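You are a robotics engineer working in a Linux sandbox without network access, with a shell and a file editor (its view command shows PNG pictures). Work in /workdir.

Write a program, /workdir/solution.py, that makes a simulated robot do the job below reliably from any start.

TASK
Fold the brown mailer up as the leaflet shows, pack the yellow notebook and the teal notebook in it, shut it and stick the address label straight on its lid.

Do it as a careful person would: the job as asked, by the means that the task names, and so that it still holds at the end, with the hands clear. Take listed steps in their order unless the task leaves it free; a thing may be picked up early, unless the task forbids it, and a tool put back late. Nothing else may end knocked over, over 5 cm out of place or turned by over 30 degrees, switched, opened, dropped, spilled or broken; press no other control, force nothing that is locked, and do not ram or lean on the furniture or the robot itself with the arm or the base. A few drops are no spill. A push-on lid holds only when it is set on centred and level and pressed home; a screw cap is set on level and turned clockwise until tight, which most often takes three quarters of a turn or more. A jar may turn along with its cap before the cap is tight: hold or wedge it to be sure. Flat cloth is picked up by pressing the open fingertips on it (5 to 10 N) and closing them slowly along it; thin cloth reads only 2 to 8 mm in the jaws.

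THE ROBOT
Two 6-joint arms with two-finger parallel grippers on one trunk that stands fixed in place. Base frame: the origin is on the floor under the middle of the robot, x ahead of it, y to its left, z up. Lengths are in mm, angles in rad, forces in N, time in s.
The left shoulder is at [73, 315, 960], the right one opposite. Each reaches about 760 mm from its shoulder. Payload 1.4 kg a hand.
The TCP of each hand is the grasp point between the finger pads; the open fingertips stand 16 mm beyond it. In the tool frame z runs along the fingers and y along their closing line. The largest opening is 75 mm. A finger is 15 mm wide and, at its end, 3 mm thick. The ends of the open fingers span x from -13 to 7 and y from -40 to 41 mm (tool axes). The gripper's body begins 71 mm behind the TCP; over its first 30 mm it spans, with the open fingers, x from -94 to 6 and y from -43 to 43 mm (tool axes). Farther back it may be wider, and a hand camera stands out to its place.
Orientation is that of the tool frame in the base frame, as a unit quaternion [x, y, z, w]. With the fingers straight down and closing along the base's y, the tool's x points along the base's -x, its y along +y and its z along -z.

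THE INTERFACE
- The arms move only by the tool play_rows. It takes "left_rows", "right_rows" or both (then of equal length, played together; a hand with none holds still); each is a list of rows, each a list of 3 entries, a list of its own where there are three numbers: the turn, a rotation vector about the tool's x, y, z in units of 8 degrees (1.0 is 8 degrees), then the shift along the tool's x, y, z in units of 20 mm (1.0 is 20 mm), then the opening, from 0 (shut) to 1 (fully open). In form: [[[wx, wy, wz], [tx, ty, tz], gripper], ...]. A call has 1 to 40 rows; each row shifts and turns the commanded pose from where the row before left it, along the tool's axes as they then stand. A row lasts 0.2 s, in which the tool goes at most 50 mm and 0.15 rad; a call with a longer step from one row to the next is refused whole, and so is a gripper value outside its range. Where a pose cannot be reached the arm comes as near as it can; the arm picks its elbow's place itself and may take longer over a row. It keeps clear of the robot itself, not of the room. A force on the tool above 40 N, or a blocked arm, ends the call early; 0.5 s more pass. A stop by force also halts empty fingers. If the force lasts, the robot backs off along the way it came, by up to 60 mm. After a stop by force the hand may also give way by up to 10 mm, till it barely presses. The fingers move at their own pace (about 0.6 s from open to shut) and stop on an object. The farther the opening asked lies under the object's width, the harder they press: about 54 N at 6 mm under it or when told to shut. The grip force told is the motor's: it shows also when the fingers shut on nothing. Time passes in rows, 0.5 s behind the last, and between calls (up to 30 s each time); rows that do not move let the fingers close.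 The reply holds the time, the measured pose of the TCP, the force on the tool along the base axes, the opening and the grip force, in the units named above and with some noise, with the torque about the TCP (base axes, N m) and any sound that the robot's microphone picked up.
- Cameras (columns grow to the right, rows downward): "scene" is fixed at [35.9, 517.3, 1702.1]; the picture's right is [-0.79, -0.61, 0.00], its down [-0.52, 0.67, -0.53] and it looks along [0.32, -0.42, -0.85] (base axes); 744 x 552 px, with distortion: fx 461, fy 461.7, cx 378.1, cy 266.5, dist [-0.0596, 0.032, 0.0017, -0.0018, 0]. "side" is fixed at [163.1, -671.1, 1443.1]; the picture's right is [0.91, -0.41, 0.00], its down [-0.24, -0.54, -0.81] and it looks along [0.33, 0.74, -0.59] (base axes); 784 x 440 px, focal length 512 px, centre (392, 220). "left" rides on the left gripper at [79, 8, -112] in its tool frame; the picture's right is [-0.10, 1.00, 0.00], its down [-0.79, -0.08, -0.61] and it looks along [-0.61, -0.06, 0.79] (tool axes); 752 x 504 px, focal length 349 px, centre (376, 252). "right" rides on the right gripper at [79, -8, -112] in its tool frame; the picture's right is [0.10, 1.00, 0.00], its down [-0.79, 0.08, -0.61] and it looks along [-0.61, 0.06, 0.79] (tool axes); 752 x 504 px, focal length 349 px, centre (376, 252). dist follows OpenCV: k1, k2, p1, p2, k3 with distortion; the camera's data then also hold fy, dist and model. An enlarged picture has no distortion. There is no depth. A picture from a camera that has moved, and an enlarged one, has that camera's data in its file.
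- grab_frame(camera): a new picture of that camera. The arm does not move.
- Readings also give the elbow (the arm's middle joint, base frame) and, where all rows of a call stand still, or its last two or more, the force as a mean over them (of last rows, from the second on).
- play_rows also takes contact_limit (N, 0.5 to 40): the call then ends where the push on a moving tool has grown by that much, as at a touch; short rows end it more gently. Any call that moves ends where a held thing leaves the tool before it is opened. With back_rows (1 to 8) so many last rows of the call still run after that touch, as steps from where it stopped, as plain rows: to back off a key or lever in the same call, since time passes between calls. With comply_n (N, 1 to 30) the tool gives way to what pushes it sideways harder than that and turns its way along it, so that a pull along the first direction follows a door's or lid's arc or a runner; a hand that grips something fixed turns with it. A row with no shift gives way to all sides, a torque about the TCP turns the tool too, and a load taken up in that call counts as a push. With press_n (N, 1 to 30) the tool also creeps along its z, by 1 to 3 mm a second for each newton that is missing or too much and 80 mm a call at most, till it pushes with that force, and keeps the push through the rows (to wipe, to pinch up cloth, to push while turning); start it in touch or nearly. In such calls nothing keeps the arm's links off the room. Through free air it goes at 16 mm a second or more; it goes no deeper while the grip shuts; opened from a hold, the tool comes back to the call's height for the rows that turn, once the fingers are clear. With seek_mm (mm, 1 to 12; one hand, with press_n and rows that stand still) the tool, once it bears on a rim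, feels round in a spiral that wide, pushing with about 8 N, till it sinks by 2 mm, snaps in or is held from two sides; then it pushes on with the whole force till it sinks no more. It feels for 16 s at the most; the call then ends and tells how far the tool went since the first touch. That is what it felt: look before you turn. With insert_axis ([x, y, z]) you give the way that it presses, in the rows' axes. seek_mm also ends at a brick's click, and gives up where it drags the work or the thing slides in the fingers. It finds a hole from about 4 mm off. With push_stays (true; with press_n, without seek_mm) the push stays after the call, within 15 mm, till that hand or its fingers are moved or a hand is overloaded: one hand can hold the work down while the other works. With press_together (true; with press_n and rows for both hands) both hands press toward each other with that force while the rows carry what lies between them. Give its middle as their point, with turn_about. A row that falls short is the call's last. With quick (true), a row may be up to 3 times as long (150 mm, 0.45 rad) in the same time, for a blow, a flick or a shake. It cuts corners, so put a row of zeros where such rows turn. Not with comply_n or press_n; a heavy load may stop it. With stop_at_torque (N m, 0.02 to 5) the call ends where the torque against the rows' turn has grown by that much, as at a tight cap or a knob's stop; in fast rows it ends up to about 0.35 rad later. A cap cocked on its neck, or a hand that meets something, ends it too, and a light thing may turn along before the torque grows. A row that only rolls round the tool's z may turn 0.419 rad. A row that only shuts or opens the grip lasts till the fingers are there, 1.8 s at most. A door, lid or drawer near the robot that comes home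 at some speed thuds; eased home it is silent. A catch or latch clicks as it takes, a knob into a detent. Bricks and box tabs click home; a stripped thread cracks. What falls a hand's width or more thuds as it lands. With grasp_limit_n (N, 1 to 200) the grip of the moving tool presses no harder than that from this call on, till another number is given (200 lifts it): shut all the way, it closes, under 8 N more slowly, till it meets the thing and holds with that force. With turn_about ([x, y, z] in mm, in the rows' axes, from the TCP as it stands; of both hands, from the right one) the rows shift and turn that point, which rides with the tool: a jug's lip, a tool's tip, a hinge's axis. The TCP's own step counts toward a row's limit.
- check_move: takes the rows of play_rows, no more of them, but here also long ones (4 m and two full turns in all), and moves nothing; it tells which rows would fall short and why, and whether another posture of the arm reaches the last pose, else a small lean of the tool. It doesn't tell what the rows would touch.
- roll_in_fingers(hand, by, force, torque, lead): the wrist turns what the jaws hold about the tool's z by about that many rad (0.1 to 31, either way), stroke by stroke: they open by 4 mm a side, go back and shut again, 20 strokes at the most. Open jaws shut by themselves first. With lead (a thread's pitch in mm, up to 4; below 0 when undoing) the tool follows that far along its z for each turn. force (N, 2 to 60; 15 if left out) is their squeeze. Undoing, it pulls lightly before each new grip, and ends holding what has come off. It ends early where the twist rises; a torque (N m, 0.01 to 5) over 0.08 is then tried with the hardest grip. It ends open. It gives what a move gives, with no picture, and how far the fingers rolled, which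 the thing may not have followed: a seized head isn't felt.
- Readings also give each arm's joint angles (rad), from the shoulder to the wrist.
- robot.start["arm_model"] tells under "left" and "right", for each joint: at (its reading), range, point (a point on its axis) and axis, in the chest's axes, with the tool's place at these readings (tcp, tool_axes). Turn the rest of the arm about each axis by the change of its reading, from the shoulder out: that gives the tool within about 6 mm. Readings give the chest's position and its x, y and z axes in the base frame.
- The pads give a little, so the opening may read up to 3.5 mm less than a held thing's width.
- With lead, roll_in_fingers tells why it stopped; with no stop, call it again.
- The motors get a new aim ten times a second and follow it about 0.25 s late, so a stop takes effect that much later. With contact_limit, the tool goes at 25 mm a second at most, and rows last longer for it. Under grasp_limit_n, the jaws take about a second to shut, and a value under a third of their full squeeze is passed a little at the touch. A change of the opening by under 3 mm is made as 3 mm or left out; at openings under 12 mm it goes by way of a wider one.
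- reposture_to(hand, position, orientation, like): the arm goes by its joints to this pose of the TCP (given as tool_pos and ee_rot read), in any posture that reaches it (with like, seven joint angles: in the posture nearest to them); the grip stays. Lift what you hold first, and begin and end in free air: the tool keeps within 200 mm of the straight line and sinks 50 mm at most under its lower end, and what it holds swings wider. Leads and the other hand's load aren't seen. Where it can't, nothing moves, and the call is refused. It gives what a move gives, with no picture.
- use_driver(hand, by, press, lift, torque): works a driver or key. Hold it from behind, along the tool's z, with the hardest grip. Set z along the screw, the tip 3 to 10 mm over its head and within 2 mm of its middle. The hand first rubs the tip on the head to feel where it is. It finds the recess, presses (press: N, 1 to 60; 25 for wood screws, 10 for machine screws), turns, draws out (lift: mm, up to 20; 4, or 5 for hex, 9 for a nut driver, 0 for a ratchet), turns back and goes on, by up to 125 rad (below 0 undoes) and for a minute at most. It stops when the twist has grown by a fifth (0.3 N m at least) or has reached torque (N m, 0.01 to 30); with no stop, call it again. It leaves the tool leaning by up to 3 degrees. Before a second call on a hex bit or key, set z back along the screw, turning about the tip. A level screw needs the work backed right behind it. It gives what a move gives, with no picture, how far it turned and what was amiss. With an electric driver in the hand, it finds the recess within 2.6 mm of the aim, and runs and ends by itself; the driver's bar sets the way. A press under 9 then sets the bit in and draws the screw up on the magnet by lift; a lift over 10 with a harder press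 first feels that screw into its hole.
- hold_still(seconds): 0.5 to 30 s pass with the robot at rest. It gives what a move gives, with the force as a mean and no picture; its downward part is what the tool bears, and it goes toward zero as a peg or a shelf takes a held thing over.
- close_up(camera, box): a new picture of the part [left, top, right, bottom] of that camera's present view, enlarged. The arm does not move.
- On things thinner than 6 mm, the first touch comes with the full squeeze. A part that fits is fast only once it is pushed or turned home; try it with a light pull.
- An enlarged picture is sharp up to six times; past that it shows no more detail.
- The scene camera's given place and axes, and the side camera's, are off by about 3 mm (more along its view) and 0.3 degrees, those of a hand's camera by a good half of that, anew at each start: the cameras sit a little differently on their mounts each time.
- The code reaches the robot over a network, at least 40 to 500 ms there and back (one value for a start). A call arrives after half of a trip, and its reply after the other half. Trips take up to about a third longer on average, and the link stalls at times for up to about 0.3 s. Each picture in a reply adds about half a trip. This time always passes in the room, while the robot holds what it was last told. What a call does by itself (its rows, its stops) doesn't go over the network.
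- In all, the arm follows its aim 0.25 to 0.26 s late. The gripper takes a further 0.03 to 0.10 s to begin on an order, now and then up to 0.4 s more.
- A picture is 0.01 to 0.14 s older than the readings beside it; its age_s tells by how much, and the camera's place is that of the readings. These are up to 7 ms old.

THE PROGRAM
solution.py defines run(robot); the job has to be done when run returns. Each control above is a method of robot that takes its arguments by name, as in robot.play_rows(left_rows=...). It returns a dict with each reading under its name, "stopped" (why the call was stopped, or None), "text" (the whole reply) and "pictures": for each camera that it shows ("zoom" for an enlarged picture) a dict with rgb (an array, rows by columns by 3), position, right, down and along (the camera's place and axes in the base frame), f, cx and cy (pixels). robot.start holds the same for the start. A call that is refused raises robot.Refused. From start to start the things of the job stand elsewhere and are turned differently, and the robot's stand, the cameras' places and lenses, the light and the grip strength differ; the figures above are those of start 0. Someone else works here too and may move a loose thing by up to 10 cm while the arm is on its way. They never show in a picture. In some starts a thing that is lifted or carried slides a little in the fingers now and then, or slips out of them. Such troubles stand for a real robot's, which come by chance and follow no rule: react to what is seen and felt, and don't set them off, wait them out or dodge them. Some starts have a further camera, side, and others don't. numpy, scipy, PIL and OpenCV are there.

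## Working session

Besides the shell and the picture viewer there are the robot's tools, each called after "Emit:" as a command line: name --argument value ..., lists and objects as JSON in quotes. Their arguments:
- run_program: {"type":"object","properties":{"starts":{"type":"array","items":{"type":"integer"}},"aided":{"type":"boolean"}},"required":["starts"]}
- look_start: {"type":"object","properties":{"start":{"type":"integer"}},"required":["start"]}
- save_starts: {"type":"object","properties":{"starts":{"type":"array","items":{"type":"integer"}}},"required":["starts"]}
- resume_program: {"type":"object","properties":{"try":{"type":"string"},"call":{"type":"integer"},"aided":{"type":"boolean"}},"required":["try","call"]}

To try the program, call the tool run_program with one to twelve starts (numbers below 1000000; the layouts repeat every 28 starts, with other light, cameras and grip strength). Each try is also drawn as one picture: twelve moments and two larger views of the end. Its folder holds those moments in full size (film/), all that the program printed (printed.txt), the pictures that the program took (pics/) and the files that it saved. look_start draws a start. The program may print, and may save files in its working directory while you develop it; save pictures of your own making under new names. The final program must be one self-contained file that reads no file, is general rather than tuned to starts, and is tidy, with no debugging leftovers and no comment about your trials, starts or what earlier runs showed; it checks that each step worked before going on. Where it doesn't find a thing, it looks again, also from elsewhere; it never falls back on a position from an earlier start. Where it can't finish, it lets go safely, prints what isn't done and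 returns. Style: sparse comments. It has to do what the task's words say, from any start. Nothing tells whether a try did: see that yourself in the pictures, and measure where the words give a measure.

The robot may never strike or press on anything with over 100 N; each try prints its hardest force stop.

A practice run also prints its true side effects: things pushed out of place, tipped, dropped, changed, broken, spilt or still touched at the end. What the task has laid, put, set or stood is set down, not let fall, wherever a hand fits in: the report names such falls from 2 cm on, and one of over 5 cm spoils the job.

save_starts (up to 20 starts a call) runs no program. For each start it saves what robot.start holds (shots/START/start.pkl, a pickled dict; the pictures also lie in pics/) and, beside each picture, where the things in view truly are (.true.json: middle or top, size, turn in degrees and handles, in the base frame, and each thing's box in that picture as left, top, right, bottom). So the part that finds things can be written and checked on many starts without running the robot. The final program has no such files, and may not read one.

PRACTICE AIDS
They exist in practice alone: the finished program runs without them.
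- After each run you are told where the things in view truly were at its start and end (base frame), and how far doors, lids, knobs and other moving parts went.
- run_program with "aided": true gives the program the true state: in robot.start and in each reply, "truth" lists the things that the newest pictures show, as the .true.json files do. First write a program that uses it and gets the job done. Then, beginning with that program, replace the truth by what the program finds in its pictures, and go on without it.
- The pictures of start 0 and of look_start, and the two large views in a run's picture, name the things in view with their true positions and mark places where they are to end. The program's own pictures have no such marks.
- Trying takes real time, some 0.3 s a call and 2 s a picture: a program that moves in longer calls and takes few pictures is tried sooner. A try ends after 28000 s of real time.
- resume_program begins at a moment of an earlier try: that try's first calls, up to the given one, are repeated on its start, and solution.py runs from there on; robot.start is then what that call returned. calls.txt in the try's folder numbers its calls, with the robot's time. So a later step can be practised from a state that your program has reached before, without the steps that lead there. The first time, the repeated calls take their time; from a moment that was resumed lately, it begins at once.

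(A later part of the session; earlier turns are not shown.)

Emit:
run_program --starts '[28054,65663,21758,140340,276533,420006,8995,565664,848493,124443,339402,707071]' --aided true

```text
start 28054: the program ran to its end; ended at 1543 s after 563 calls; force stops 0; side effects: none; picture: runs/076_start28054/film.png
truly, at the start (base frame, mm): brown mailer middle [468.0, -71.0, 761.0], turned -39.0 degrees; yellow notebook middle [450.0, 269.0, 815.0], turned 0.0 degrees; brown mailer inside top [470.0, -67.0, 763.0], turned -39.0 degrees; teal notebook middle [471.0, 218.0, 815.0], turned 0.0 degrees; address label middle [381.0, -324.0, 835.0], turned -61.0 degrees; brown mailer left inner wall middle [330.0, 40.0, 761.0], turned to 0.0 degrees (shut 90.0, open 0.0); brown mailer left front ear middle [319.0, -61.0, 761.0], turned to -0.0 degrees (shut 90.0, open 0.0); brown mailer left wall top middle [351.0, 23.0, 761.0], turned to 0.0 degrees (shut 90.0, open 0.0); brown mailer left outer wall middle [372.0, 6.0, 761.0], turned to 0.0 degrees (shut 90.0, open 0.0); brown mailer front wall middle [414.0, -138.0, 761.0], turned to 0.0 degrees (shut 90.0, open 0.0); brown mailer left back ear middle [426.0, 73.0, 761.0], turned to 0.0 degrees (shut 90.0, open 0.0); label feeder middle [417.0, -305.0, 797.0], turned -61.0 degrees; brown mailer left lid wing middle [495.0, 131.0, 761.0], turned to 0.0 degrees (shut 90.0, open 0.0); sample holder middle [461.0, 244.0, 776.0], turned -67.0 degrees; brown mailer right front ear middle [510.0, -214.0, 761.0], turned to -0.0 degrees (shut 90.0, open 0.0); brown mailer back wall middle [522.0, -3.0, 761.0], turned to -0.0 degrees (shut 90.0, open 0.0)
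truly, at the end (base frame, mm): brown mailer middle [401.0, -17.0, 761.0], turned -90.0 degrees; yellow notebook middle [415.0, -19.0, 774.0], turned 0.0 degrees; brown mailer inside top [405.0, -17.0, 763.0], turned -90.0 degrees; teal notebook middle [415.0, -20.0, 767.0], turned 0.0 degrees; address label middle [392.0, -18.0, 809.0], turned -91.0 degrees; label feeder middle [417.0, -305.0, 797.0], turned -61.0 degrees; sample holder middle [462.0, 263.0, 776.0], turned -75.0 degrees; brown mailer right wall top middle [400.0, -112.0, 810.0], turned to 85.7 degrees (shut 90.0, open 0.0); brown mailer right front ear middle [365.0, -112.0, 785.0], turned to 89.5 degrees (shut 90.0, open 0.0); brown mailer right outer wall middle [400.0, -115.0, 786.0], turned to 89.4 degrees (shut 90.0, open 0.0); brown mailer right inner wall middle [400.0, -108.0, 786.0], turned to 93.4 degrees (shut 90.0, open 0.0); brown mailer right lid wing middle [399.0, -103.0, 790.0], turned to 92.2 degrees (shut 90.0, open 0.0); brown mailer left wall top middle [402.0, 78.0, 810.0], turned to 85.5 degrees (shut 90.0, open 0.0); brown mailer left front ear middle [366.0, 79.0, 785.0], turned to 89.5 degrees (shut 90.0, open 0.0); brown mailer right back ear middle [435.0, -112.0, 784.0], turned to 89.6 degrees (shut 90.0, open 0.0); brown mailer left outer wall middle [402.0, 82.0, 786.0], turned to 89.4 degrees (shut 90.0, open 0.0)
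truly, parts that move: brown mailer left inner wall turns from 90 (shut) to 0 (open) degrees: 0 at the start, -0.1 to 110.8 on the way, 93.6 at the end; brown mailer left front ear turns from 90 (shut) to 0 (open) degrees: -0 at the start, -20.3 to 152 on the way, 89.5 at the end; brown mailer left wall top turns from 90 (shut) to 0 (open) degrees: 0 at the start, 0 to 99 on the way, 85.5 at the end; brown mailer left outer wall turns from 90 (shut) to 0 (open) degrees: 0 at the start, -0.1 to 90.6 on the way, 89.4 at the end; brown mailer front wall turns from 90 (shut) to 0 (open) degrees: 0 at the start, 0 to 143.3 on the way, 89.1 at the end; brown mailer left back ear turns from 90 (shut) to 0 (open) degrees: 0 at the start, -30.2 to 147.4 on the way, 89.6 at the end; brown mailer left lid wing turns from 90 (shut) to 0 (open) degrees: 0 at the start, -0.2 to 153.6 on the way, 88.7 at the end; brown mailer right front ear turns from 90 (shut) to 0 (open) degrees: -0 at the start, -20.3 to 149 on the way, 89.5 at the end

start 65663: the program ran to its end; ended at 1707 s after 622 calls; force stops 0; side effects: none; picture: runs/076_start65663/film.png
truly, at the start (base frame, mm): brown mailer middle [410.0, 1.0, 761.0], turned -128.0 degrees; yellow notebook middle [380.0, 295.0, 815.0], turned 0.0 degrees; brown mailer inside top [413.0, -2.0, 763.0], turned -128.0 degrees; teal notebook middle [385.0, 239.0, 815.0], turned 0.0 degrees; address label middle [408.0, -492.0, 835.0], turned -54.0 degrees; brown mailer right outer wall middle [333.0, -95.0, 761.0], turned to 0.0 degrees (shut 90.0, open 0.0); brown mailer right wall top middle [316.0, -117.0, 761.0], turned to 0.0 degrees (shut 90.0, open 0.0); brown mailer right inner wall middle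 [300.0, -138.0, 761.0], turned to 0.0 degrees (shut 90.0, open 0.0); brown mailer right front ear middle [267.0, -42.0, 761.0], turned to -0.0 degrees (shut 90.0, open 0.0); brown mailer right back ear middle [400.0, -148.0, 761.0], turned to 0.0 degrees (shut 90.0, open 0.0); brown mailer front wall middle [342.0, 54.0, 761.0], turned to 0.0 degrees (shut 90.0, open 0.0); brown mailer left front ear middle [419.0, 150.0, 761.0], turned to -0.0 degrees (shut 90.0, open 0.0); sample holder middle [383.0, 267.0, 776.0], turned -85.0 degrees; brown mailer back wall middle [478.0, -53.0, 761.0], turned to -0.0 degrees (shut 90.0, open 0.0); brown mailer right lid wing middle [481.0, -189.0, 761.0], turned to 0.0 degrees (shut 90.0, open 0.0); brown mailer left outer wall middle [486.0, 97.0, 761.0], turned to 0.0 degrees (shut 90.0, open 0.0)
truly, at the end (base frame, mm): brown mailer middle [403.0, -6.0, 761.0], turned -71.0 degrees; yellow notebook middle [415.0, -2.0, 774.0], turned 19.0 degrees; brown mailer inside top [407.0, -4.0, 763.0], turned -71.0 degrees; teal notebook middle [415.0, -1.0, 767.0], turned 20.0 degrees; address label middle [398.0, -5.0, 809.0], turned -71.0 degrees; sample holder middle [384.0, 262.0, 776.0], turned -82.0 degrees; label feeder middle [441.0, -468.0, 797.0], turned -54.0 degrees; brown mailer left wall top middle [372.0, 84.0, 810.0], turned to 79.4 degrees (shut 90.0, open 0.0); brown mailer right front ear middle [401.0, -107.0, 785.0], turned to 89.5 degrees (shut 90.0, open 0.0); brown mailer right wall top middle [434.0, -96.0, 810.0], turned to 85.5 degrees (shut 90.0, open 0.0); brown mailer left outer wall middle [371.0, 88.0, 786.0], turned to 89.5 degrees (shut 90.0, open 0.0); brown mailer left back ear middle [405.0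, 96.0, 784.0], turned to 89.6 degrees (shut 90.0, open 0.0); brown mailer left inner wall middle [374.0, 81.0, 787.0], turned to 99.6 degrees (shut 90.0, open 0.0); brown mailer left front ear middle [339.0, 73.0, 785.0], turned to 89.5 degrees (shut 90.0, open 0.0); brown mailer left lid wing middle [374.0, 76.0, 790.0], turned to 91.6 degrees (shut 90.0, open 0.0); brown mailer right outer wall middle [435.0, -99.0, 786.0], turned to 89.4 degrees (shut 90.0, open 0.0)
truly, parts that move: brown mailer right outer wall turns from 90 (shut) to 0 (open) degrees: 0 at the start, -0.1 to 91.3 on the way, 89.4 at the end; brown mailer right wall top turns from 90 (shut) to 0 (open) degrees: 0 at the start, -0.2 to 97.8 on the way, 85.5 at the end; brown mailer right inner wall turns from 90 (shut) to 0 (open) degrees: 0 at the start, -0.1 to 110.8 on the way, 93.6 at the end; brown mailer right front ear turns from 90 (shut) to 0 (open) degrees: -0 at the start, -17.2 to 150.7 on the way, 89.5 at the end; brown mailer right back ear turns from 90 (shut) to 0 (open) degrees: 0 at the start, -27.9 to 143.3 on the way, 89.6 at the end; brown mailer front wall turns from 90 (shut) to 0 (open) degrees: 0 at the start, 0 to 142.2 on the way, 89.2 at the end; brown mailer left front ear turns from 90 (shut) to 0 (open) degrees: -0 at the start, -17.2 to 148.1 on the way, 89.5 at the end; brown mailer back wall turns from 90 (shut) to 0 (open) degrees: -0 at the start, -0 to 146 on the way, 91.3 at the end

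start 21758: the program ran to its end; ended at 1597 s after 581 calls; force stops 0; side effects: none; picture: runs/076_start21758/film.png
truly, at the start (base frame, mm): brown mailer middle [470.0, 18.0, 761.0], turned 169.0 degrees; yellow notebook middle [559.0, 251.0, 815.0], turned 0.0 degrees; brown mailer inside top [470.0, 14.0, 763.0], turned 169.0 degrees; teal notebook middle [550.0, 196.0, 815.0], turned 0.0 degrees; address label middle [411.0, -460.0, 835.0], turned -84.0 degrees; brown mailer right lid wing middle [336.0, -134.0, 761.0], turned to 0.0 degrees (shut 90.0, open 0.0); brown mailer right back ear middle [335.0, -44.0, 761.0], turned to 0.0 degrees (shut 90.0, open 0.0); brown mailer lid middle [439.0, -151.0, 761.0], turned to -0.0 degrees (shut 90.0, open 0.0); brown mailer tuck flap middle [424.0, -231.0, 761.0], turned to -0.0 degrees (shut 90.0, open 0.0); brown mailer back wall middle [454.0, -68.0, 761.0], turned to -0.0 degrees (shut 90.0, open 0.0); brown mailer right front ear middle [366.0, 124.0, 761.0], turned to -0.0 degrees (shut 90.0, open 0.0); brown mailer right outer wall middle [350.0, 40.0, 761.0], turned to 0.0 degrees (shut 90.0, open 0.0); brown mailer right wall top middle [323.0, 45.0, 761.0], turned to 0.0 degrees (shut 90.0, open 0.0); brown mailer right inner wall middle [297.0, 50.0, 761.0], turned to 0.0 degrees (shut 90.0, open 0.0); brown mailer left lid wing middle [541.0, -173.0, 761.0], turned to 0.0 degrees (shut 90.0, open 0.0); brown mailer front wall middle [486.0, 102.0, 761.0], turned to 0.0 degrees (shut 90.0, open 0.0)
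truly, at the end (base frame, mm): brown mailer middle [401.0, -87.0, 761.0], turned -91.0 degrees; yellow notebook middle [415.0, -87.0, 774.0], turned -1.0 degrees; brown mailer inside top [405.0, -88.0, 763.0], turned -91.0 degrees; teal notebook middle [415.0, -92.0, 767.0], turned 0.0 degrees; address label middle [399.0, -90.0, 809.0], turned -90.0 degrees; label feeder middle [451.0, -456.0, 797.0], turned -84.0 degrees; brown mailer right wall top middle [400.0, -183.0, 810.0], turned to 80.0 degrees (shut 90.0, open 0.0); brown mailer right outer wall middle [400.0, -186.0, 786.0], turned to 89.5 degrees (shut 90.0, open 0.0); brown mailer right inner wall middle [400.0, -179.0, 787.0], turned to 99.0 degrees (shut 90.0, open 0.0); brown mailer right lid wing middle [399.0, -174.0, 790.0], turned to 91.1 degrees (shut 90.0, open 0.0); brown mailer lid middle [402.0, -87.0, 807.0], turned to 90.9 degrees (shut 90.0, open 0.0); brown mailer front wall middle [338.0, -87.0, 785.0], turned to 89.2 degrees (shut 90.0, open 0.0); brown mailer tuck flap middle [341.0, -87.0, 784.0], turned to 88.6 degrees (shut 90.0, open 0.0); sample holder middle [554.0, 224.0, 776.0], turned -99.0 degrees; brown mailer back wall middle [463.0, -88.0, 786.0], turned to 91.3 degrees (shut 90.0, open 0.0); brown mailer left wall top middle [402.0, 8.0, 810.0], turned to 80.6 degrees (shut 90.0, open 0.0)
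truly, parts that move: brown mailer right lid wing turns from 90 (shut) to 0 (open) degrees: 0 at the start, -0.5 to 153.4 on the way, 91.1 at the end; brown mailer right back ear turns from 90 (shut) to 0 (open) degrees: 0 at the start, -27.9 to 145.8 on the way, 89.5 at the end; brown mailer lid turns from 90 (shut) to 0 (open) degrees: -0 at the start, -3.6 to 90.9 on the way, 90.9 at the end; brown mailer tuck flap turns from 90 (shut) to 0 (open) degrees: -0 at the start, -0 to 140.9 on the way, 88.6 at the end; brown mailer back wall turns from 90 (shut) to 0 (open) degrees: -0 at the start, -0 to 146.5 on the way, 91.3 at the end; brown mailer right front ear turns from 90 (shut) to 0 (open) degrees: -0 at the start, -25.4 to 148.1 on the way, 89.5 at the end; brown mailer right outer wall turns from 90 (shut) to 0 (open) degrees: 0 at the start, -0.1 to 90.6 on the way, 89.5 at the end; brown mailer right wall top turns from 90 (shut) to 0 (open) degrees: 0 at the start, -0.1 to 97.8 on the way, 80 at the end

start 140340: the program ran to its end; ended at 1512 s after 530 calls; force stops 0; side effects: none; picture: runs/076_start140340/film.png
truly, at the start (base frame, mm): brown mailer middle [400.0, 63.0, 761.0], turned 138.0 degrees; yellow notebook middle [472.0, 312.0, 815.0], turned 0.0 degrees; brown mailer inside top [398.0, 60.0, 763.0], turned 138.0 degrees; teal notebook middle [486.0, 258.0, 815.0], turned 0.0 degrees; address label middle [308.0, -336.0, 835.0], turned -109.0 degrees; brown mailer lid middle [287.0, -65.0, 761.0], turned to -0.0 degrees (shut 90.0, open 0.0); brown mailer right front ear middle [366.0, 208.0, 761.0], turned to -0.0 degrees (shut 90.0, open 0.0); brown mailer tuck flap middle [232.0, -126.0, 761.0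], turned to 0.0 degrees (shut 90.0, open 0.0); brown mailer right wall top middle [288.0, 162.0, 761.0], turned to 0.0 degrees (shut 90.0, open 0.0); brown mailer right inner wall middle [268.0, 180.0, 761.0], turned to 0.0 degrees (shut 90.0, open 0.0); brown mailer right lid wing middle [207.0, 2.0, 761.0], turned to 0.0 degrees (shut 90.0, open 0.0); brown mailer right outer wall middle [309.0, 144.0, 761.0], turned to 0.0 degrees (shut 90.0, open 0.0); brown mailer back wall middle [343.0, -2.0, 761.0], turned to -0.0 degrees (shut 90.0, open 0.0); brown mailer left lid wing middle [363.0, -137.0, 761.0], turned to 0.0 degrees (shut 90.0, open 0.0); brown mailer right back ear middle [252.0, 80.0, 761.0], turned to 0.0 degrees (shut 90.0, open 0.0); sample holder middle [479.0, 285.0, 776.0], turned -76.0 degrees
truly, at the end (base frame, mm): brown mailer middle [391.0, -75.0, 761.0], turned -91.0 degrees; yellow notebook middle [404.0, -84.0, 774.0], turned -1.0 degrees; brown mailer inside top [395.0, -75.0, 763.0], turned -91.0 degrees; teal notebook middle [404.0, -82.0, 767.0], turned -1.0 degrees; address label middle [389.0, -77.0, 809.0], turned -90.0 degrees; label feeder middle [346.0, -350.0, 797.0], turned -109.0 degrees; brown mailer right wall top middle [389.0, -170.0, 810.0], turned to 85.5 degrees (shut 90.0, open 0.0); brown mailer right front ear middle [354.0, -170.0, 785.0], turned to 89.5 degrees (shut 90.0, open 0.0); sample holder middle [479.0, 285.0, 776.0], turned -76.0 degrees; brown mailer right outer wall middle [389.0, -174.0, 786.0], turned to 89.4 degrees (shut 90.0, open 0.0); brown mailer right inner wall middle [389.0, -166.0, 786.0], turned to 93.7 degrees (shut 90.0, open 0.0); brown mailer right lid wing middle [388.0, -161.0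, 790.0], turned to 92.0 degrees (shut 90.0, open 0.0); brown mailer right back ear middle [424.0, -171.0, 784.0], turned to 89.6 degrees (shut 90.0, open 0.0); brown mailer lid middle [391.0, -75.0, 807.0], turned to 91.0 degrees (shut 90.0, open 0.0); brown mailer front wall middle [328.0, -74.0, 785.0], turned to 89.3 degrees (shut 90.0, open 0.0); brown mailer tuck flap middle [331.0, -74.0, 784.0], turned to 88.5 degrees (shut 90.0, open 0.0)
truly, parts that move: brown mailer lid turns from 90 (shut) to 0 (open) degrees: -0 at the start, -3.2 to 91 on the way, 91 at the end; brown mailer right front ear turns from 90 (shut) to 0 (open) degrees: -0 at the start, -22.4 to 149.3 on the way, 89.5 at the end; brown mailer tuck flap turns from 90 (shut) to 0 (open) degrees: 0 at the start, -0.1 to 137.9 on the way, 88.5 at the end; brown mailer right wall top turns from 90 (shut) to 0 (open) degrees: 0 at the start, 0 to 98.4 on the way, 85.5 at the end; brown mailer right inner wall turns from 90 (shut) to 0 (open) degrees: 0 at the start, -0.2 to 110.2 on the way, 93.7 at the end; brown mailer right lid wing turns from 90 (shut) to 0 (open) degrees: 0 at the start, -0.6 to 154.3 on the way, 92 at the end; brown mailer right outer wall turns from 90 (shut) to 0 (open) degrees: 0 at the start, -0.1 to 90.6 on the way, 89.4 at the end; brown mailer back wall turns from 90 (shut) to 0 (open) degrees: -0 at the start, -0 to 148.3 on the way, 91.2 at the end

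start 276533: the program ran to its end; ended at 1408 s after 513 calls; force stops 0; side effects: none; picture: runs/076_start276533/film.png
truly, at the start (base frame, mm): brown mailer middle [493.0, -44.0, 761.0], turned 16.0 degrees; yellow notebook middle [459.0, 349.0, 815.0], turned 0.0 degrees; brown mailer inside top [492.0, -40.0, 763.0], turned 16.0 degrees; teal notebook middle [489.0, 302.0, 815.0], turned 0.0 degrees; address label middle [493.0, -323.0, 835.0], turned -75.0 degrees; brown mailer left inner wall middle [324.0, -94.0, 761.0], turned to 0.0 degrees (shut 90.0, open 0.0); brown mailer left wall top middle [350.0, -86.0, 761.0], turned to 0.0 degrees (shut 90.0, open 0.0); brown mailer tuck flap middle [422.0, 198.0, 761.0], turned to -0.0 degrees (shut 90.0, open 0.0); brown mailer left outer wall middle [376.0, -79.0, 761.0], turned to 0.0 degrees (shut 90.0, open 0.0); brown mailer left back ear middle [352.0, 3.0, 761.0], turned to 0.0 degrees (shut 90.0, open 0.0); brown mailer left lid wing middle [344.0, 93.0, 761.0], turned to 0.0 degrees (shut 90.0, open 0.0); brown mailer lid middle [445.0, 120.0, 761.0], turned to -0.0 degrees (shut 90.0, open 0.0); brown mailer left front ear middle [400.0, -160.0, 761.0], turned to -0.0 degrees (shut 90.0, open 0.0); sample holder middle [474.0, 326.0, 776.0], turned -58.0 degrees; brown mailer back wall middle [469.0, 39.0, 761.0], turned to -0.0 degrees (shut 90.0, open 0.0); brown mailer right lid wing middle [544.0, 152.0, 761.0], turned to 0.0 degrees (shut 90.0, open 0.0)
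truly, at the end (base frame, mm): brown mailer middle [394.0, -45.0, 761.0], turned -91.0 degrees; yellow notebook middle [408.0, -49.0, 774.0], turned -1.0 degrees; brown mailer inside top [398.0, -45.0, 763.0], turned -91.0 degrees; teal notebook middle [408.0, -45.0, 767.0], turned -1.0 degrees; address label middle [390.0, -48.0, 809.0], turned -91.0 degrees; sample holder middle [474.0, 326.0, 776.0], turned -58.0 degrees; brown mailer right wall top middle [393.0, -140.0, 810.0], turned to 83.3 degrees (shut 90.0, open 0.0); label feeder middle [532.0, -313.0, 797.0], turned -75.0 degrees; brown mailer right front ear middle [357.0, -139.0, 785.0], turned to 89.5 degrees (shut 90.0, open 0.0); brown mailer right outer wall middle [393.0, -143.0, 786.0], turned to 89.4 degrees (shut 90.0, open 0.0); brown mailer right inner wall middle [393.0, -136.0, 787.0], turned to 95.8 degrees (shut 90.0, open 0.0); brown mailer right lid wing middle [392.0, -131.0, 790.0], turned to 91.7 degrees (shut 90.0, open 0.0); brown mailer right back ear middle [427.0, -140.0, 784.0], turned to 89.6 degrees (shut 90.0, open 0.0); brown mailer left wall top middle [395.0, 51.0, 810.0], turned to 80.7 degrees (shut 90.0, open 0.0); brown mailer left front ear middle [360.0, 51.0, 785.0], turned to 89.5 degrees (shut 90.0, open 0.0); brown mailer lid middle [395.0, -45.0, 807.0], turned to 90.9 degrees (shut 90.0, open 0.0)
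truly, parts that move: brown mailer left inner wall turns from 90 (shut) to 0 (open) degrees: 0 at the start, -0.1 to 110.2 on the way, 98.3 at the end; brown mailer left wall top turns from 90 (shut) to 0 (open) degrees: 0 at the start, -0.2 to 98.3 on the way, 80.7 at the end; brown mailer tuck flap turns from 90 (shut) to 0 (open) degrees: -0 at the start, -0.8 to 140.7 on the way, 88.6 at the end; brown mailer left outer wall turns from 90 (shut) to 0 (open) degrees: 0 at the start, -0.1 to 90.6 on the way, 89.5 at the end; brown mailer left back ear turns from 90 (shut) to 0 (open) degrees: 0 at the start, -32.1 to 148 on the way, 89.6 at the end; brown mailer left lid wing turns from 90 (shut) to 0 (open) degrees: 0 at the start, -0.5 to 153.8 on the way, 91.7 at the end; brown mailer lid turns from 90 (shut) to 0 (open) degrees: -0 at the start, -3.6 to 90.9 on the way, 90.9 at the end; brown mailer left front ear turns from 90 (shut) to 0 (open) degrees: -0 at the start, -22.5 to 147.2 on the way, 89.5 at the end

start 420006: the program ran to its end; ended at 1525 s after 583 calls; force stops 0; side effects: none; picture: runs/076_start420006/film.png
truly, at the start (base frame, mm): brown mailer middle [353.0, 106.0, 761.0], turned -68.0 degrees; yellow notebook middle [351.0, 426.0, 815.0], turned 0.0 degrees; brown mailer inside top [357.0, 107.0, 763.0], turned -68.0 degrees; teal notebook middle [318.0, 380.0, 815.0], turned 0.0 degrees; address label middle [470.0, -310.0, 835.0], turned -94.0 degrees; brown mailer left inner wall middle [287.0, 270.0, 761.0], turned to 0.0 degrees (shut 90.0, open 0.0); brown mailer left wall top middle [297.0, 245.0, 761.0], turned to 0.0 degrees (shut 90.0, open 0.0); brown mailer right front ear middle [320.0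, -39.0, 761.0], turned to -0.0 degrees (shut 90.0, open 0.0); brown mailer left outer wall middle [307.0, 220.0, 761.0], turned to 0.0 degrees (shut 90.0, open 0.0); brown mailer left back ear middle [386.0, 251.0, 761.0], turned to 0.0 degrees (shut 90.0, open 0.0); brown mailer left front ear middle [228.0, 187.0, 761.0], turned to -0.0 degrees (shut 90.0, open 0.0); brown mailer front wall middle [273.0, 74.0, 761.0], turned to 0.0 degrees (shut 90.0, open 0.0); sample holder middle [335.0, 403.0, 776.0], turned -125.0 degrees; brown mailer right outer wall middle [399.0, -8.0, 761.0], turned to 0.0 degrees (shut 90.0, open 0.0); brown mailer right wall top middle [410.0, -33.0, 761.0], turned to 0.0 degrees (shut 90.0, open 0.0); brown mailer right inner wall middle [420.0, -58.0, 761.0], turned to 0.0 degrees (shut 90.0, open 0.0)
truly, at the end (base frame, mm): brown mailer middle [398.0, 28.0, 761.0], turned -89.0 degrees; yellow notebook middle [412.0, 22.0, 774.0], turned 1.0 degrees; teal notebook middle [412.0, 23.0, 767.0], turned 1.0 degrees; address label middle [393.0, 26.0, 809.0], turned -88.0 degrees; sample holder middle [333.0, 400.0, 776.0], turned -126.0 degrees; label feeder middle [511.0, -313.0, 797.0], turned -94.0 degrees; brown mailer left wall top middle [396.0, 123.0, 810.0], turned to 87.6 degrees (shut 90.0, open 0.0); brown mailer left front ear middle [361.0, 123.0, 785.0], turned to 89.5 degrees (shut 90.0, open 0.0); brown mailer left outer wall middle [396.0, 127.0, 786.0], turned to 89.4 degrees (shut 90.0, open 0.0); brown mailer left inner wall middle [396.0, 120.0, 786.0], turned to 91.6 degrees (shut 90.0, open 0.0); brown mailer left lid wing middle [395.0, 115.0, 790.0], turned to 91.4 degrees (shut 90.0, open 0.0); brown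 mailer left back ear middle [431.0, 124.0, 784.0], turned to 89.6 degrees (shut 90.0, open 0.0); brown mailer right wall top middle [401.0, -67.0, 810.0], turned to 79.8 degrees (shut 90.0, open 0.0); brown mailer right outer wall middle [401.0, -70.0, 786.0], turned to 89.5 degrees (shut 90.0, open 0.0); brown mailer right inner wall middle [400.0, -63.0, 787.0], turned to 99.2 degrees (shut 90.0, open 0.0); brown mailer right lid wing middle [399.0, -58.0, 790.0], turned to 92.4 degrees (shut 90.0, open 0.0)
truly, parts that move: brown mailer left inner wall turns from 90 (shut) to 0 (open) degrees: 0 at the start, -0.2 to 109.9 on the way, 91.6 at the end; brown mailer left wall top turns from 90 (shut) to 0 (open) degrees: 0 at the start, 0 to 98.9 on the way, 87.6 at the end; brown mailer right front ear turns from 90 (shut) to 0 (open) degrees: -0 at the start, -22.6 to 146.8 on the way, 89.5 at the end; brown mailer left outer wall turns from 90 (shut) to 0 (open) degrees: 0 at the start, -0.1 to 90.6 on the way, 89.4 at the end; brown mailer left back ear turns from 90 (shut) to 0 (open) degrees: 0 at the start, -13.1 to 150.5 on the way, 89.6 at the end; brown mailer left front ear turns from 90 (shut) to 0 (open) degrees: -0 at the start, -22.6 to 149.6 on the way, 89.5 at the end; brown mailer front wall turns from 90 (shut) to 0 (open) degrees: 0 at the start, 0 to 144.2 on the way, 89.2 at the end; brown mailer right outer wall turns from 90 (shut) to 0 (open) degrees: 0 at the start, -0.1 to 90.6 on the way, 89.5 at the end

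start 8995: the program ran to its end; ended at 1555 s after 566 calls; force stops 0; side effects: none; picture: runs/076_start8995/film.png
truly, at the start (base frame, mm): brown mailer middle [475.0, 90.0, 761.0], turned -51.0 degrees; yellow notebook middle [433.0, 361.0, 815.0], turned 0.0 degrees; brown mailer inside top [478.0, 92.0, 763.0], turned -51.0 degrees; teal notebook middle [414.0, 308.0, 815.0], turned 0.0 degrees; address label middle [362.0, -301.0, 835.0], turned -87.0 degrees; sample holder middle [423.0, 334.0, 776.0], turned -110.0 degrees; brown mailer left inner wall middle [364.0, 228.0, 761.0], turned to 0.0 degrees (shut 90.0, open 0.0); brown mailer left wall top middle [381.0, 207.0, 761.0], turned to 0.0 degrees (shut 90.0, open 0.0); brown mailer left outer wall middle [398.0, 185.0, 761.0], turned to 0.0 degrees (shut 90.0, open 0.0); brown mailer left back ear middle [464.0, 239.0, 761.0], turned to 0.0 degrees (shut 90.0, open 0.0); brown mailer front wall middle [407.0, 36.0, 761.0], turned to 0.0 degrees (shut 90.0, open 0.0); brown mailer left front ear middle [331.0, 132.0, 761.0], turned to -0.0 degrees (shut 90.0, open 0.0); brown mailer left lid wing middle [545.0, 280.0, 761.0], turned to 0.0 degrees (shut 90.0, open 0.0); brown mailer right front ear middle [485.0, -59.0, 761.0], turned to -0.0 degrees (shut 90.0, open 0.0); label feeder middle [403.0, -299.0, 797.0], turned -87.0 degrees; brown mailer back wall middle [542.0, 144.0, 761.0], turned to -0.0 degrees (shut 90.0, open 0.0)
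truly, at the end (base frame, mm): brown mailer middle [411.0, -14.0, 761.0], turned -90.0 degrees; yellow notebook middle [425.0, -16.0, 774.0], turned 0.0 degrees; brown mailer inside top [415.0, -14.0, 763.0], turned -90.0 degrees; teal notebook middle [425.0, -11.0, 767.0], turned 0.0 degrees; address label middle [411.0, -14.0, 809.0], turned -90.0 degrees; label feeder middle [403.0, -299.0, 797.0], turned -87.0 degrees; sample holder middle [424.0, 336.0, 776.0], turned -111.0 degrees; brown mailer right wall top middle [410.0, -110.0, 810.0], turned to 80.5 degrees (shut 90.0, open 0.0); brown mailer right front ear middle [375.0, -109.0, 785.0], turned to 89.5 degrees (shut 90.0, open 0.0); brown mailer right outer wall middle [410.0, -113.0, 786.0], turned to 89.5 degrees (shut 90.0, open 0.0); brown mailer right inner wall middle [410.0, -106.0, 787.0], turned to 98.5 degrees (shut 90.0, open 0.0); brown mailer right lid wing middle [409.0, -101.0, 790.0], turned to 92.3 degrees (shut 90.0, open 0.0); brown mailer left wall top middle [412.0, 81.0, 810.0], turned to 80.8 degrees (shut 90.0, open 0.0); brown mailer left front ear middle [376.0, 81.0, 785.0], turned to 89.5 degrees (shut 90.0, open 0.0); brown mailer right back ear middle [445.0, -110.0, 784.0], turned to 89.6 degrees (shut 90.0, open 0.0); brown mailer left outer wall middle [412.0, 84.0, 786.0], turned to 89.5 degrees (shut 90.0, open 0.0)
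truly, parts that move: brown mailer left inner wall turns from 90 (shut) to 0 (open) degrees: 0 at the start, -0.1 to 110.3 on the way, 98.3 at the end; brown mailer left wall top turns from 90 (shut) to 0 (open) degrees: 0 at the start, -0.1 to 98.5 on the way, 80.8 at the end; brown mailer left outer wall turns from 90 (shut) to 0 (open) degrees: 0 at the start, -0.1 to 90.6 on the way, 89.5 at the end; brown mailer left back ear turns from 90 (shut) to 0 (open) degrees: 0 at the start, -32.2 to 152.8 on the way, 89.6 at the end; brown mailer front wall turns from 90 (shut) to 0 (open) degrees: 0 at the start, 0 to 143.1 on the way, 89.1 at the end; brown mailer left front ear turns from 90 (shut) to 0 (open) degrees: -0 at the start, -19.7 to 147.2 on the way, 89.5 at the end; brown mailer left lid wing turns from 90 (shut) to 0 (open) degrees: 0 at the start, 0 to 153.9 on the way, 91.7 at the end; brown mailer right front ear turns from 90 (shut) to 0 (open) degrees: -0 at the start, -19.7 to 146.6 on the way, 89.5 at the end

start 565664: the program ran to its end; ended at 1386 s after 527 calls; force stops 0; side effects: none; picture: runs/076_start565664/film.png
truly, at the start (base frame, mm): brown mailer middle [419.0, 160.0, 761.0], turned -77.0 degrees; yellow notebook middle [644.0, 431.0, 815.0], turned 0.0 degrees; brown mailer inside top [423.0, 161.0, 763.0], turned -77.0 degrees; teal notebook middle [625.0, 378.0, 815.0], turned 0.0 degrees; address label middle [530.0, -225.0, 835.0], turned -101.0 degrees; brown mailer right front ear middle [364.0, 22.0, 761.0], turned to -0.0 degrees (shut 90.0, open 0.0); brown mailer right inner wall middle [459.0, -12.0, 761.0], turned to 0.0 degrees (shut 90.0, open 0.0); brown mailer right wall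 top middle [453.0, 14.0, 761.0], turned to 0.0 degrees (shut 90.0, open 0.0); brown mailer front wall middle [335.0, 141.0, 761.0], turned to 0.0 degrees (shut 90.0, open 0.0); brown mailer right outer wall middle [447.0, 41.0, 761.0], turned to 0.0 degrees (shut 90.0, open 0.0); brown mailer left inner wall middle [379.0, 332.0, 761.0], turned to 0.0 degrees (shut 90.0, open 0.0); brown mailer right back ear middle [530.0, 60.0, 761.0], turned to 0.0 degrees (shut 90.0, open 0.0); brown mailer left front ear middle [309.0, 260.0, 761.0], turned to -0.0 degrees (shut 90.0, open 0.0); brown mailer left wall top middle [386.0, 306.0, 761.0], turned to 0.0 degrees (shut 90.0, open 0.0); brown mailer left outer wall middle [392.0, 279.0, 761.0], turned to 0.0 degrees (shut 90.0, open 0.0); brown mailer back wall middle [504.0, 180.0, 761.0], turned to -0.0 degrees (shut 90.0, open 0.0)
truly, at the end (base frame, mm): brown mailer middle [401.0, -10.0, 761.0], turned -90.0 degrees; yellow notebook middle [415.0, -15.0, 774.0], turned 1.0 degrees; brown mailer inside top [405.0, -10.0, 763.0], turned -90.0 degrees; teal notebook middle [415.0, -17.0, 767.0], turned 1.0 degrees; address label middle [404.0, -10.0, 809.0], turned -90.0 degrees; brown mailer right wall top middle [402.0, -105.0, 810.0], turned to 83.1 degrees (shut 90.0, open 0.0); brown mailer right front ear middle [367.0, -105.0, 785.0], turned to 89.5 degrees (shut 90.0, open 0.0); brown mailer right outer wall middle [402.0, -109.0, 786.0], turned to 89.4 degrees (shut 90.0, open 0.0); brown mailer left wall top middle [401.0, 85.0, 810.0], turned to 82.1 degrees (shut 90.0, open 0.0); brown mailer right inner wall middle [402.0, -101.0, 787.0], turned to 96.0 degrees (shut 90.0, open 0.0); brown mailer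 right lid wing middle [401.0, -97.0, 790.0], turned to 90.1 degrees (shut 90.0, open 0.0); brown mailer left front ear middle [365.0, 85.0, 785.0], turned to 89.5 degrees (shut 90.0, open 0.0); brown mailer left outer wall middle [401.0, 88.0, 786.0], turned to 89.5 degrees (shut 90.0, open 0.0); brown mailer right back ear middle [437.0, -105.0, 784.0], turned to 89.6 degrees (shut 90.0, open 0.0); label feeder middle [569.0, -233.0, 797.0], turned -101.0 degrees; brown mailer left inner wall middle [401.0, 81.0, 787.0], turned to 97.0 degrees (shut 90.0, open 0.0)
truly, parts that move: brown mailer right front ear turns from 90 (shut) to 0 (open) degrees: -0 at the start, -23.3 to 145.7 on the way, 89.5 at the end; brown mailer right inner wall turns from 90 (shut) to 0 (open) degrees: 0 at the start, -0.2 to 109.9 on the way, 96 at the end; brown mailer right wall top turns from 90 (shut) to 0 (open) degrees: 0 at the start, -0.5 to 98.3 on the way, 83.1 at the end; brown mailer front wall turns from 90 (shut) to 0 (open) degrees: 0 at the start, 0 to 144.5 on the way, 89.1 at the end; brown mailer right outer wall turns from 90 (shut) to 0 (open) degrees: 0 at the start, -0.1 to 90.7 on the way, 89.4 at the end; brown mailer left inner wall turns from 90 (shut) to 0 (open) degrees: 0 at the start, -0.1 to 110.1 on the way, 97 at the end; brown mailer right back ear turns from 90 (shut) to 0 (open) degrees: 0 at the start, -27.9 to 145.6 on the way, 89.6 at the end; brown mailer left front ear turns from 90 (shut) to 0 (open) degrees: -0 at the start, -23.3 to 153 on the way, 89.5 at the end

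start 848493: the program ran to its end; ended at 1406 s after 466 calls; force stops 1, the hardest at 40 N; side effects: none; picture: runs/076_start848493/film.png
truly, at the start (base frame, mm): brown mailer middle [427.0, 75.0, 761.0], turned -117.0 degrees; yellow notebook middle [500.0, 472.0, 815.0], turned 180.0 degrees; brown mailer inside top [431.0, 73.0, 763.0], turned -117.0 degrees; teal notebook middle [481.0, 419.0, 815.0], turned 180.0 degrees; address label middle [403.0, -283.0, 835.0], turned -74.0 degrees; brown mailer right front ear middle [296.0, 4.0, 761.0], turned to -0.0 degrees (shut 90.0, open 0.0); brown mailer right inner wall middle [347.0, -83.0, 761.0], turned to 0.0 degrees (shut 90.0, open 0.0); brown mailer right wall top middle [359.0, -59.0, 761.0], turned to 0.0 degrees (shut 90.0, open 0.0); brown mailer right outer wall middle [372.0, -34.0, 761.0], turned to 0.0 degrees (shut 90.0, open 0.0); brown mailer front wall middle [350.0, 114.0, 761.0], turned to 0.0 degrees (shut 90.0, open 0.0); brown mailer right back ear middle [448.0, -73.0, 761.0], turned to 0.0 degrees (shut 90.0, open 0.0); brown mailer back wall middle [504.0, 36.0, 761.0], turned to -0.0 degrees (shut 90.0, open 0.0); label feeder middle [442.0, -272.0, 797.0], turned -74.0 degrees; brown mailer right lid wing middle [535.0, -97.0, 761.0], turned to 0.0 degrees (shut 90.0, open 0.0); brown mailer left front ear middle [406.0, 222.0, 761.0], turned to -0.0 degrees (shut 90.0, open 0.0); brown mailer left outer wall middle [483.0, 184.0, 761.0], turned to 0.0 degrees (shut 90.0, open 0.0)
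truly, at the end (base frame, mm): brown mailer middle [399.0, -11.0, 761.0], turned -92.0 degrees; yellow notebook middle [500.0, 472.0, 815.0], turned 180.0 degrees; brown mailer inside top [403.0, -11.0, 763.0], turned -92.0 degrees; teal notebook middle [481.0, 419.0, 815.0], turned 180.0 degrees; address label middle [403.0, -283.0, 835.0], turned -74.0 degrees; brown mailer left inner wall middle [403.0, 94.0, 814.0], turned to 72.9 degrees (shut 90.0, open 0.0); brown mailer left lid wing middle [457.0, 91.0, 872.0], turned to 0.0 degrees (shut 90.0, open 0.0); brown mailer right lid wing middle [449.0, -118.0, 872.0], turned to 0.0 degrees (shut 90.0, open 0.0); brown mailer left wall top middle [404.0, 117.0, 803.0], turned to 36.0 degrees (shut 90.0, open 0.0); brown mailer left front ear middle [367.0, 87.0, 785.0], turned to 86.3 degrees (shut 90.0, open 0.0); brown mailer tuck flap middle [442.0, -13.0, 950.0], turned to 1.3 degrees (shut 90.0, open 0.0); brown mailer lid middle [453.0, -13.0, 870.0], turned to 7.5 degrees (shut 90.0, open 0.0); brown mailer left outer wall middle [403.0, 102.0, 781.0], turned to 52.1 degrees (shut 90.0, open 0.0); brown mailer right wall top middle [395.0, -106.0, 810.0], turned to 83.6 degrees (shut 90.0, open 0.0); brown mailer left back ear middle [437.0, 84.0, 784.0], turned to 87.1 degrees (shut 90.0, open 0.0); brown mailer front wall middle [336.0, -9.0, 785.0], turned to 88.9 degrees (shut 90.0, open 0.0)
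truly, parts that move: brown mailer right front ear turns from 90 (shut) to 0 (open) degrees: -0 at the start, -29.9 to 146.8 on the way, 89.5 at the end; brown mailer right inner wall turns from 90 (shut) to 0 (open) degrees: 0 at the start, -0.1 to 110.1 on the way, 95.5 at the end; brown mailer right wall top turns from 90 (shut) to 0 (open) degrees: 0 at the start, -0.3 to 98.7 on the way, 83.6 at the end; brown mailer right outer wall turns from 90 (shut) to 0 (open) degrees: 0 at the start, -0.1 to 90.6 on the way, 89.4 at the end; brown mailer front wall turns from 90 (shut) to 0 (open) degrees: 0 at the start, 0 to 147.1 on the way, 88.9 at the end; brown mailer right back ear turns from 90 (shut) to 0 (open) degrees: 0 at the start, -27.9 to 145.9 on the way, 89.5 at the end; brown mailer back wall turns from 90 (shut) to 0 (open) degrees: -0 at the start, -0 to 146.6 on the way, 90 at the end; brown mailer right lid wing turns from 90 (shut) to 0 (open) degrees: 0 at the start, 0 to 0 on the way, 0 at the end

start 124443: the program ran to its end; ended at 1479 s after 552 calls; force stops 0; side effects: none; picture: runs/076_start124443/film.png
truly, at the start (base frame, mm): brown mailer middle [399.0, 237.0, 761.0], turned -177.0 degrees; yellow notebook middle [360.0, 430.0, 815.0], turned 0.0 degrees; brown mailer inside top [400.0, 233.0, 763.0], turned -177.0 degrees; teal notebook middle [361.0, 374.0, 815.0], turned 0.0 degrees; address label middle [438.0, -232.0, 835.0], turned -108.0 degrees; sample holder middle [360.0, 402.0, 776.0], turned -90.0 degrees; brown mailer right lid wing middle [304.0, 58.0, 761.0], turned to 0.0 degrees (shut 90.0, open 0.0); brown mailer right front ear middle [273.0, 316.0, 761.0], turned to -0.0 degrees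 (shut 90.0, open 0.0); brown mailer tuck flap middle [411.0, -16.0, 761.0], turned to -0.0 degrees (shut 90.0, open 0.0); brown mailer front wall middle [395.0, 323.0, 761.0], turned to 0.0 degrees (shut 90.0, open 0.0); brown mailer right back ear middle [281.0, 146.0, 761.0], turned to 0.0 degrees (shut 90.0, open 0.0); brown mailer lid middle [408.0, 65.0, 761.0], turned to -0.0 degrees (shut 90.0, open 0.0); brown mailer right outer wall middle [277.0, 231.0, 761.0], turned to 0.0 degrees (shut 90.0, open 0.0); brown mailer right wall top middle [250.0, 229.0, 761.0], turned to 0.0 degrees (shut 90.0, open 0.0); brown mailer right inner wall middle [223.0, 228.0, 761.0], turned to 0.0 degrees (shut 90.0, open 0.0); brown mailer back wall middle [403.0, 150.0, 761.0], turned to -0.0 degrees (shut 90.0, open 0.0)
truly, at the end (base frame, mm): brown mailer middle [412.0, 1.0, 761.0], turned -90.0 degrees; brown mailer inside top [416.0, 1.0, 763.0], turned -90.0 degrees; teal notebook middle [426.0, -5.0, 767.0], turned 0.0 degrees; address label middle [408.0, -1.0, 809.0], turned -89.0 degrees; sample holder middle [361.0, 399.0, 776.0], turned -89.0 degrees; label feeder middle [477.0, -245.0, 797.0], turned -108.0 degrees; brown mailer left wall top middle [412.0, 97.0, 810.0], turned to 80.2 degrees (shut 90.0, open 0.0); brown mailer right wall top middle [413.0, -94.0, 810.0], turned to 79.7 degrees (shut 90.0, open 0.0); brown mailer left front ear middle [377.0, 96.0, 785.0], turned to 89.5 degrees (shut 90.0, open 0.0); brown mailer right front ear middle [377.0, -94.0, 785.0], turned to 89.5 degrees (shut 90.0, open 0.0); brown mailer right outer wall middle [413.0, -97.0, 786.0], turned to 89.5 degrees (shut 90.0, open 0.0); brown mailer left outer wall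 middle [412.0, 100.0, 786.0], turned to 89.5 degrees (shut 90.0, open 0.0); brown mailer right inner wall middle [413.0, -90.0, 787.0], turned to 99.3 degrees (shut 90.0, open 0.0); brown mailer left inner wall middle [412.0, 93.0, 787.0], turned to 98.8 degrees (shut 90.0, open 0.0); brown mailer right lid wing middle [411.0, -86.0, 790.0], turned to 88.7 degrees (shut 90.0, open 0.0); brown mailer left lid wing middle [411.0, 88.0, 790.0], turned to 90.2 degrees (shut 90.0, open 0.0)
truly, parts that move: brown mailer right lid wing turns from 90 (shut) to 0 (open) degrees: 0 at the start, -0.9 to 151.5 on the way, 88.7 at the end; brown mailer right front ear turns from 90 (shut) to 0 (open) degrees: -0 at the start, -8.2 to 141.7 on the way, 89.5 at the end; brown mailer tuck flap turns from 90 (shut) to 0 (open) degrees: -0 at the start, -0 to 139 on the way, 88.7 at the end; brown mailer front wall turns from 90 (shut) to 0 (open) degrees: 0 at the start, 0 to 138.5 on the way, 89.2 at the end; brown mailer right back ear turns from 90 (shut) to 0 (open) degrees: 0 at the start, -25.8 to 146.2 on the way, 89.6 at the end; brown mailer lid turns from 90 (shut) to 0 (open) degrees: -0 at the start, -4.9 to 90.8 on the way, 90.8 at the end; brown mailer right outer wall turns from 90 (shut) to 0 (open) degrees: 0 at the start, -0.1 to 90.6 on the way, 89.5 at the end; brown mailer right wall top turns from 90 (shut) to 0 (open) degrees: 0 at the start, 0 to 98.1 on the way, 79.7 at the end

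start 339402: the program ran to its end; ended at 1302 s after 509 calls; force stops 0; side effects: none; picture: runs/076_start339402/film.png
truly, at the start (base frame, mm): brown mailer middle [481.0, 75.0, 761.0], turned -109.0 degrees; yellow notebook middle [476.0, 398.0, 815.0], turned 0.0 degrees; brown mailer inside top [485.0, 74.0, 763.0], turned -109.0 degrees; teal notebook middle [464.0, 344.0, 815.0], turned 0.0 degrees; address label middle [597.0, -300.0, 835.0], turned -76.0 degrees; brown mailer right front ear middle [360.0, -12.0, 761.0], turned to -0.0 degrees (shut 90.0, open 0.0); brown mailer right inner wall middle [423.0, -91.0, 761.0], turned to 0.0 degrees (shut 90.0, open 0.0); brown mailer right wall top middle [432.0, -66.0, 761.0], turned to 0.0 degrees (shut 90.0, open 0.0); brown mailer right outer wall middle [441.0, -40.0, 761.0], turned to 0.0 degrees (shut 90.0, open 0.0); brown mailer front wall middle [400.0, 104.0, 761.0], turned to 0.0 degrees (shut 90.0, open 0.0); brown mailer right back ear middle [521.0, -68.0, 761.0], turned to 0.0 degrees (shut 90.0, open 0.0); sample holder middle [470.0, 371.0, 776.0], turned -102.0 degrees; brown mailer back wall middle [563.0, 46.0, 761.0], turned to -0.0 degrees (shut 90.0, open 0.0); brown mailer left front ear middle [442.0, 219.0, 761.0], turned to -0.0 degrees (shut 90.0, open 0.0); brown mailer left outer wall middle [522.0, 191.0, 761.0], turned to 0.0 degrees (shut 90.0, open 0.0); brown mailer right lid wing middle [611.0, -81.0, 761.0], turned to 0.0 degrees (shut 90.0, open 0.0)
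truly, at the end (base frame, mm): brown mailer middle [408.0, 11.0, 761.0], turned -88.0 degrees; yellow notebook middle [422.0, 9.0, 774.0], turned 2.0 degrees; brown mailer inside top [412.0, 11.0, 763.0], turned -88.0 degrees; teal notebook middle [422.0, 8.0, 767.0], turned 2.0 degrees; address label middle [407.0, 9.0, 809.0], turned -89.0 degrees; sample holder middle [470.0, 371.0, 776.0], turned -102.0 degrees; brown mailer left wall top middle [406.0, 106.0, 810.0], turned to 82.1 degrees (shut 90.0, open 0.0); brown mailer left front ear middle [370.0, 105.0, 785.0], turned to 89.5 degrees (shut 90.0, open 0.0); brown mailer left outer wall middle [406.0, 110.0, 786.0], turned to 89.5 degrees (shut 90.0, open 0.0); brown mailer left inner wall middle [406.0, 103.0, 787.0], turned to 97.0 degrees (shut 90.0, open 0.0); brown mailer right wall top middle [411.0, -84.0, 810.0], turned to 85.5 degrees (shut 90.0, open 0.0); brown mailer left lid wing middle [404.0, 98.0, 790.0], turned to 92.0 degrees (shut 90.0, open 0.0); brown mailer right front ear middle [375.0, -85.0, 785.0], turned to 89.5 degrees (shut 90.0, open 0.0); brown mailer left back ear middle [440.0, 107.0, 784.0], turned to 89.6 degrees (shut 90.0, open 0.0); brown mailer right outer wall middle [411.0, -87.0, 786.0], turned to 89.4 degrees (shut 90.0, open 0.0); brown mailer right inner wall middle [411.0, -80.0, 786.0], turned to 93.7 degrees (shut 90.0, open 0.0)
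truly, parts that move: brown mailer right front ear turns from 90 (shut) to 0 (open) degrees: -0 at the start, -26.8 to 145.6 on the way, 89.5 at the end; brown mailer right inner wall turns from 90 (shut) to 0 (open) degrees: 0 at the start, -0.1 to 109.5 on the way, 93.7 at the end; brown mailer right wall top turns from 90 (shut) to 0 (open) degrees: 0 at the start, -0.1 to 98.1 on the way, 85.5 at the end; brown mailer right outer wall turns from 90 (shut) to 0 (open) degrees: 0 at the start, -0.1 to 90.6 on the way, 89.4 at the end; brown mailer front wall turns from 90 (shut) to 0 (open) degrees: 0 at the start, 0 to 145.7 on the way, 89.1 at the end; brown mailer right back ear turns from 90 (shut) to 0 (open) degrees: 0 at the start, -27.2 to 148.4 on the way, 89.6 at the end; brown mailer back wall turns from 90 (shut) to 0 (open) degrees: -0 at the start, -0 to 145.8 on the way, 91.4 at the end; brown mailer left front ear turns from 90 (shut) to 0 (open) degrees: -0 at the start, -26.8 to 150.4 on the way, 89.5 at the end

start 707071: the program ran to its end; ended at 1482 s after 537 calls; force stops 0; side effects: none; picture: runs/076_start707071/film.png
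truly, at the start (base frame, mm): brown mailer middle [396.0, -33.0, 761.0], turned -106.0 degrees; yellow notebook middle [515.0, 329.0, 815.0], turned 0.0 degrees; brown mailer inside top [400.0, -34.0, 763.0], turned -106.0 degrees; teal notebook middle [502.0, 274.0, 815.0], turned 0.0 degrees; address label middle [568.0, -345.0, 835.0], turned -91.0 degrees; brown mailer right front ear middle [280.0, -127.0, 761.0], turned to -0.0 degrees (shut 90.0, open 0.0); brown mailer right outer wall middle [362.0, -151.0, 761.0], turned to 0.0 degrees (shut 90.0, open 0.0); brown mailer right wall top middle [355.0, -177.0, 761.0], turned to 0.0 degrees (shut 90.0, open 0.0); brown mailer front wall middle [313.0, -9.0, 761.0], turned to 0.0 degrees (shut 90.0, open 0.0); brown mailer right inner wall middle [347.0, -203.0, 761.0], turned to 0.0 degrees (shut 90.0, open 0.0); brown mailer right back ear middle [444.0, -174.0, 761.0], turned to 0.0 degrees (shut 90.0, open 0.0); brown mailer left front ear middle [347.0, 108.0, 761.0], turned to -0.0 degrees (shut 90.0, open 0.0); brown mailer back wall middle [479.0, -57.0, 761.0], turned to -0.0 degrees (shut 90.0, open 0.0); brown mailer left wall top middle [437.0, 111.0, 761.0], turned to 0.0 degrees (shut 90.0, open 0.0); brown mailer left outer wall middle [429.0, 85.0, 761.0], turned to 0.0 degrees (shut 90.0, open 0.0); brown mailer left inner wall middle [444.0, 137.0, 761.0], turned to 0.0 degrees (shut 90.0, open 0.0)
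truly, at the end (base frame, mm): brown mailer middle [402.0, -11.0, 761.0], turned -91.0 degrees; yellow notebook middle [415.0, -11.0, 774.0], turned -1.0 degrees; brown mailer inside top [406.0, -11.0, 763.0], turned -91.0 degrees; teal notebook middle [415.0, -12.0, 767.0], turned -1.0 degrees; address label middle [396.0, -9.0, 809.0], turned -92.0 degrees; sample holder middle [509.0, 302.0, 776.0], turned -104.0 degrees; brown mailer right wall top middle [399.0, -106.0, 810.0], turned to 80.8 degrees (shut 90.0, open 0.0); brown mailer right front ear middle [364.0, -105.0, 785.0], turned to 89.5 degrees (shut 90.0, open 0.0); brown mailer right outer wall middle [399.0, -109.0, 786.0], turned to 89.5 degrees (shut 90.0, open 0.0); brown mailer right inner wall middle [399.0, -102.0, 787.0], turned to 98.2 degrees (shut 90.0, open 0.0); brown mailer right lid wing middle [398.0, -98.0, 790.0], turned to 88.7 degrees (shut 90.0, open 0.0); brown mailer left wall top middle [404.0, 84.0, 810.0], turned to 80.9 degrees (shut 90.0, open 0.0); brown mailer right back ear middle [434.0, -107.0, 784.0], turned to 89.6 degrees (shut 90.0, open 0.0); brown mailer left outer wall middle [404.0, 88.0, 786.0], turned to 89.5 degrees (shut 90.0, open 0.0); brown mailer left inner wall middle [404.0, 81.0, 787.0], turned to 98.1 degrees (shut 90.0, open 0.0); label feeder middle [609.0, -346.0, 797.0], turned -91.0 degrees
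truly, parts that move: brown mailer right front ear turns from 90 (shut) to 0 (open) degrees: -0 at the start, -24.6 to 146.1 on the way, 89.5 at the end; brown mailer right outer wall turns from 90 (shut) to 0 (open) degrees: 0 at the start, -0.1 to 90.6 on the way, 89.5 at the end; brown mailer right wall top turns from 90 (shut) to 0 (open) degrees: 0 at the start, -0.1 to 98.2 on the way, 80.8 at the end; brown mailer front wall turns from 90 (shut) to 0 (open) degrees: 0 at the start, 0 to 144.9 on the way, 89.1 at the end; brown mailer right inner wall turns from 90 (shut) to 0 (open) degrees: 0 at the start, -0.2 to 106.6 on the way, 98.2 at the end; brown mailer right back ear turns from 90 (shut) to 0 (open) degrees: 0 at the start, -32 to 144.3 on the way, 89.6 at the end; brown mailer left front ear turns from 90 (shut) to 0 (open) degrees: -0 at the start, -24.6 to 150.2 on the way, 89.5 at the end; brown mailer back wall turns from 90 (shut) to 0 (open) degrees: -0 at the start, -0 to 147.5 on the way, 91.4 at the end
```

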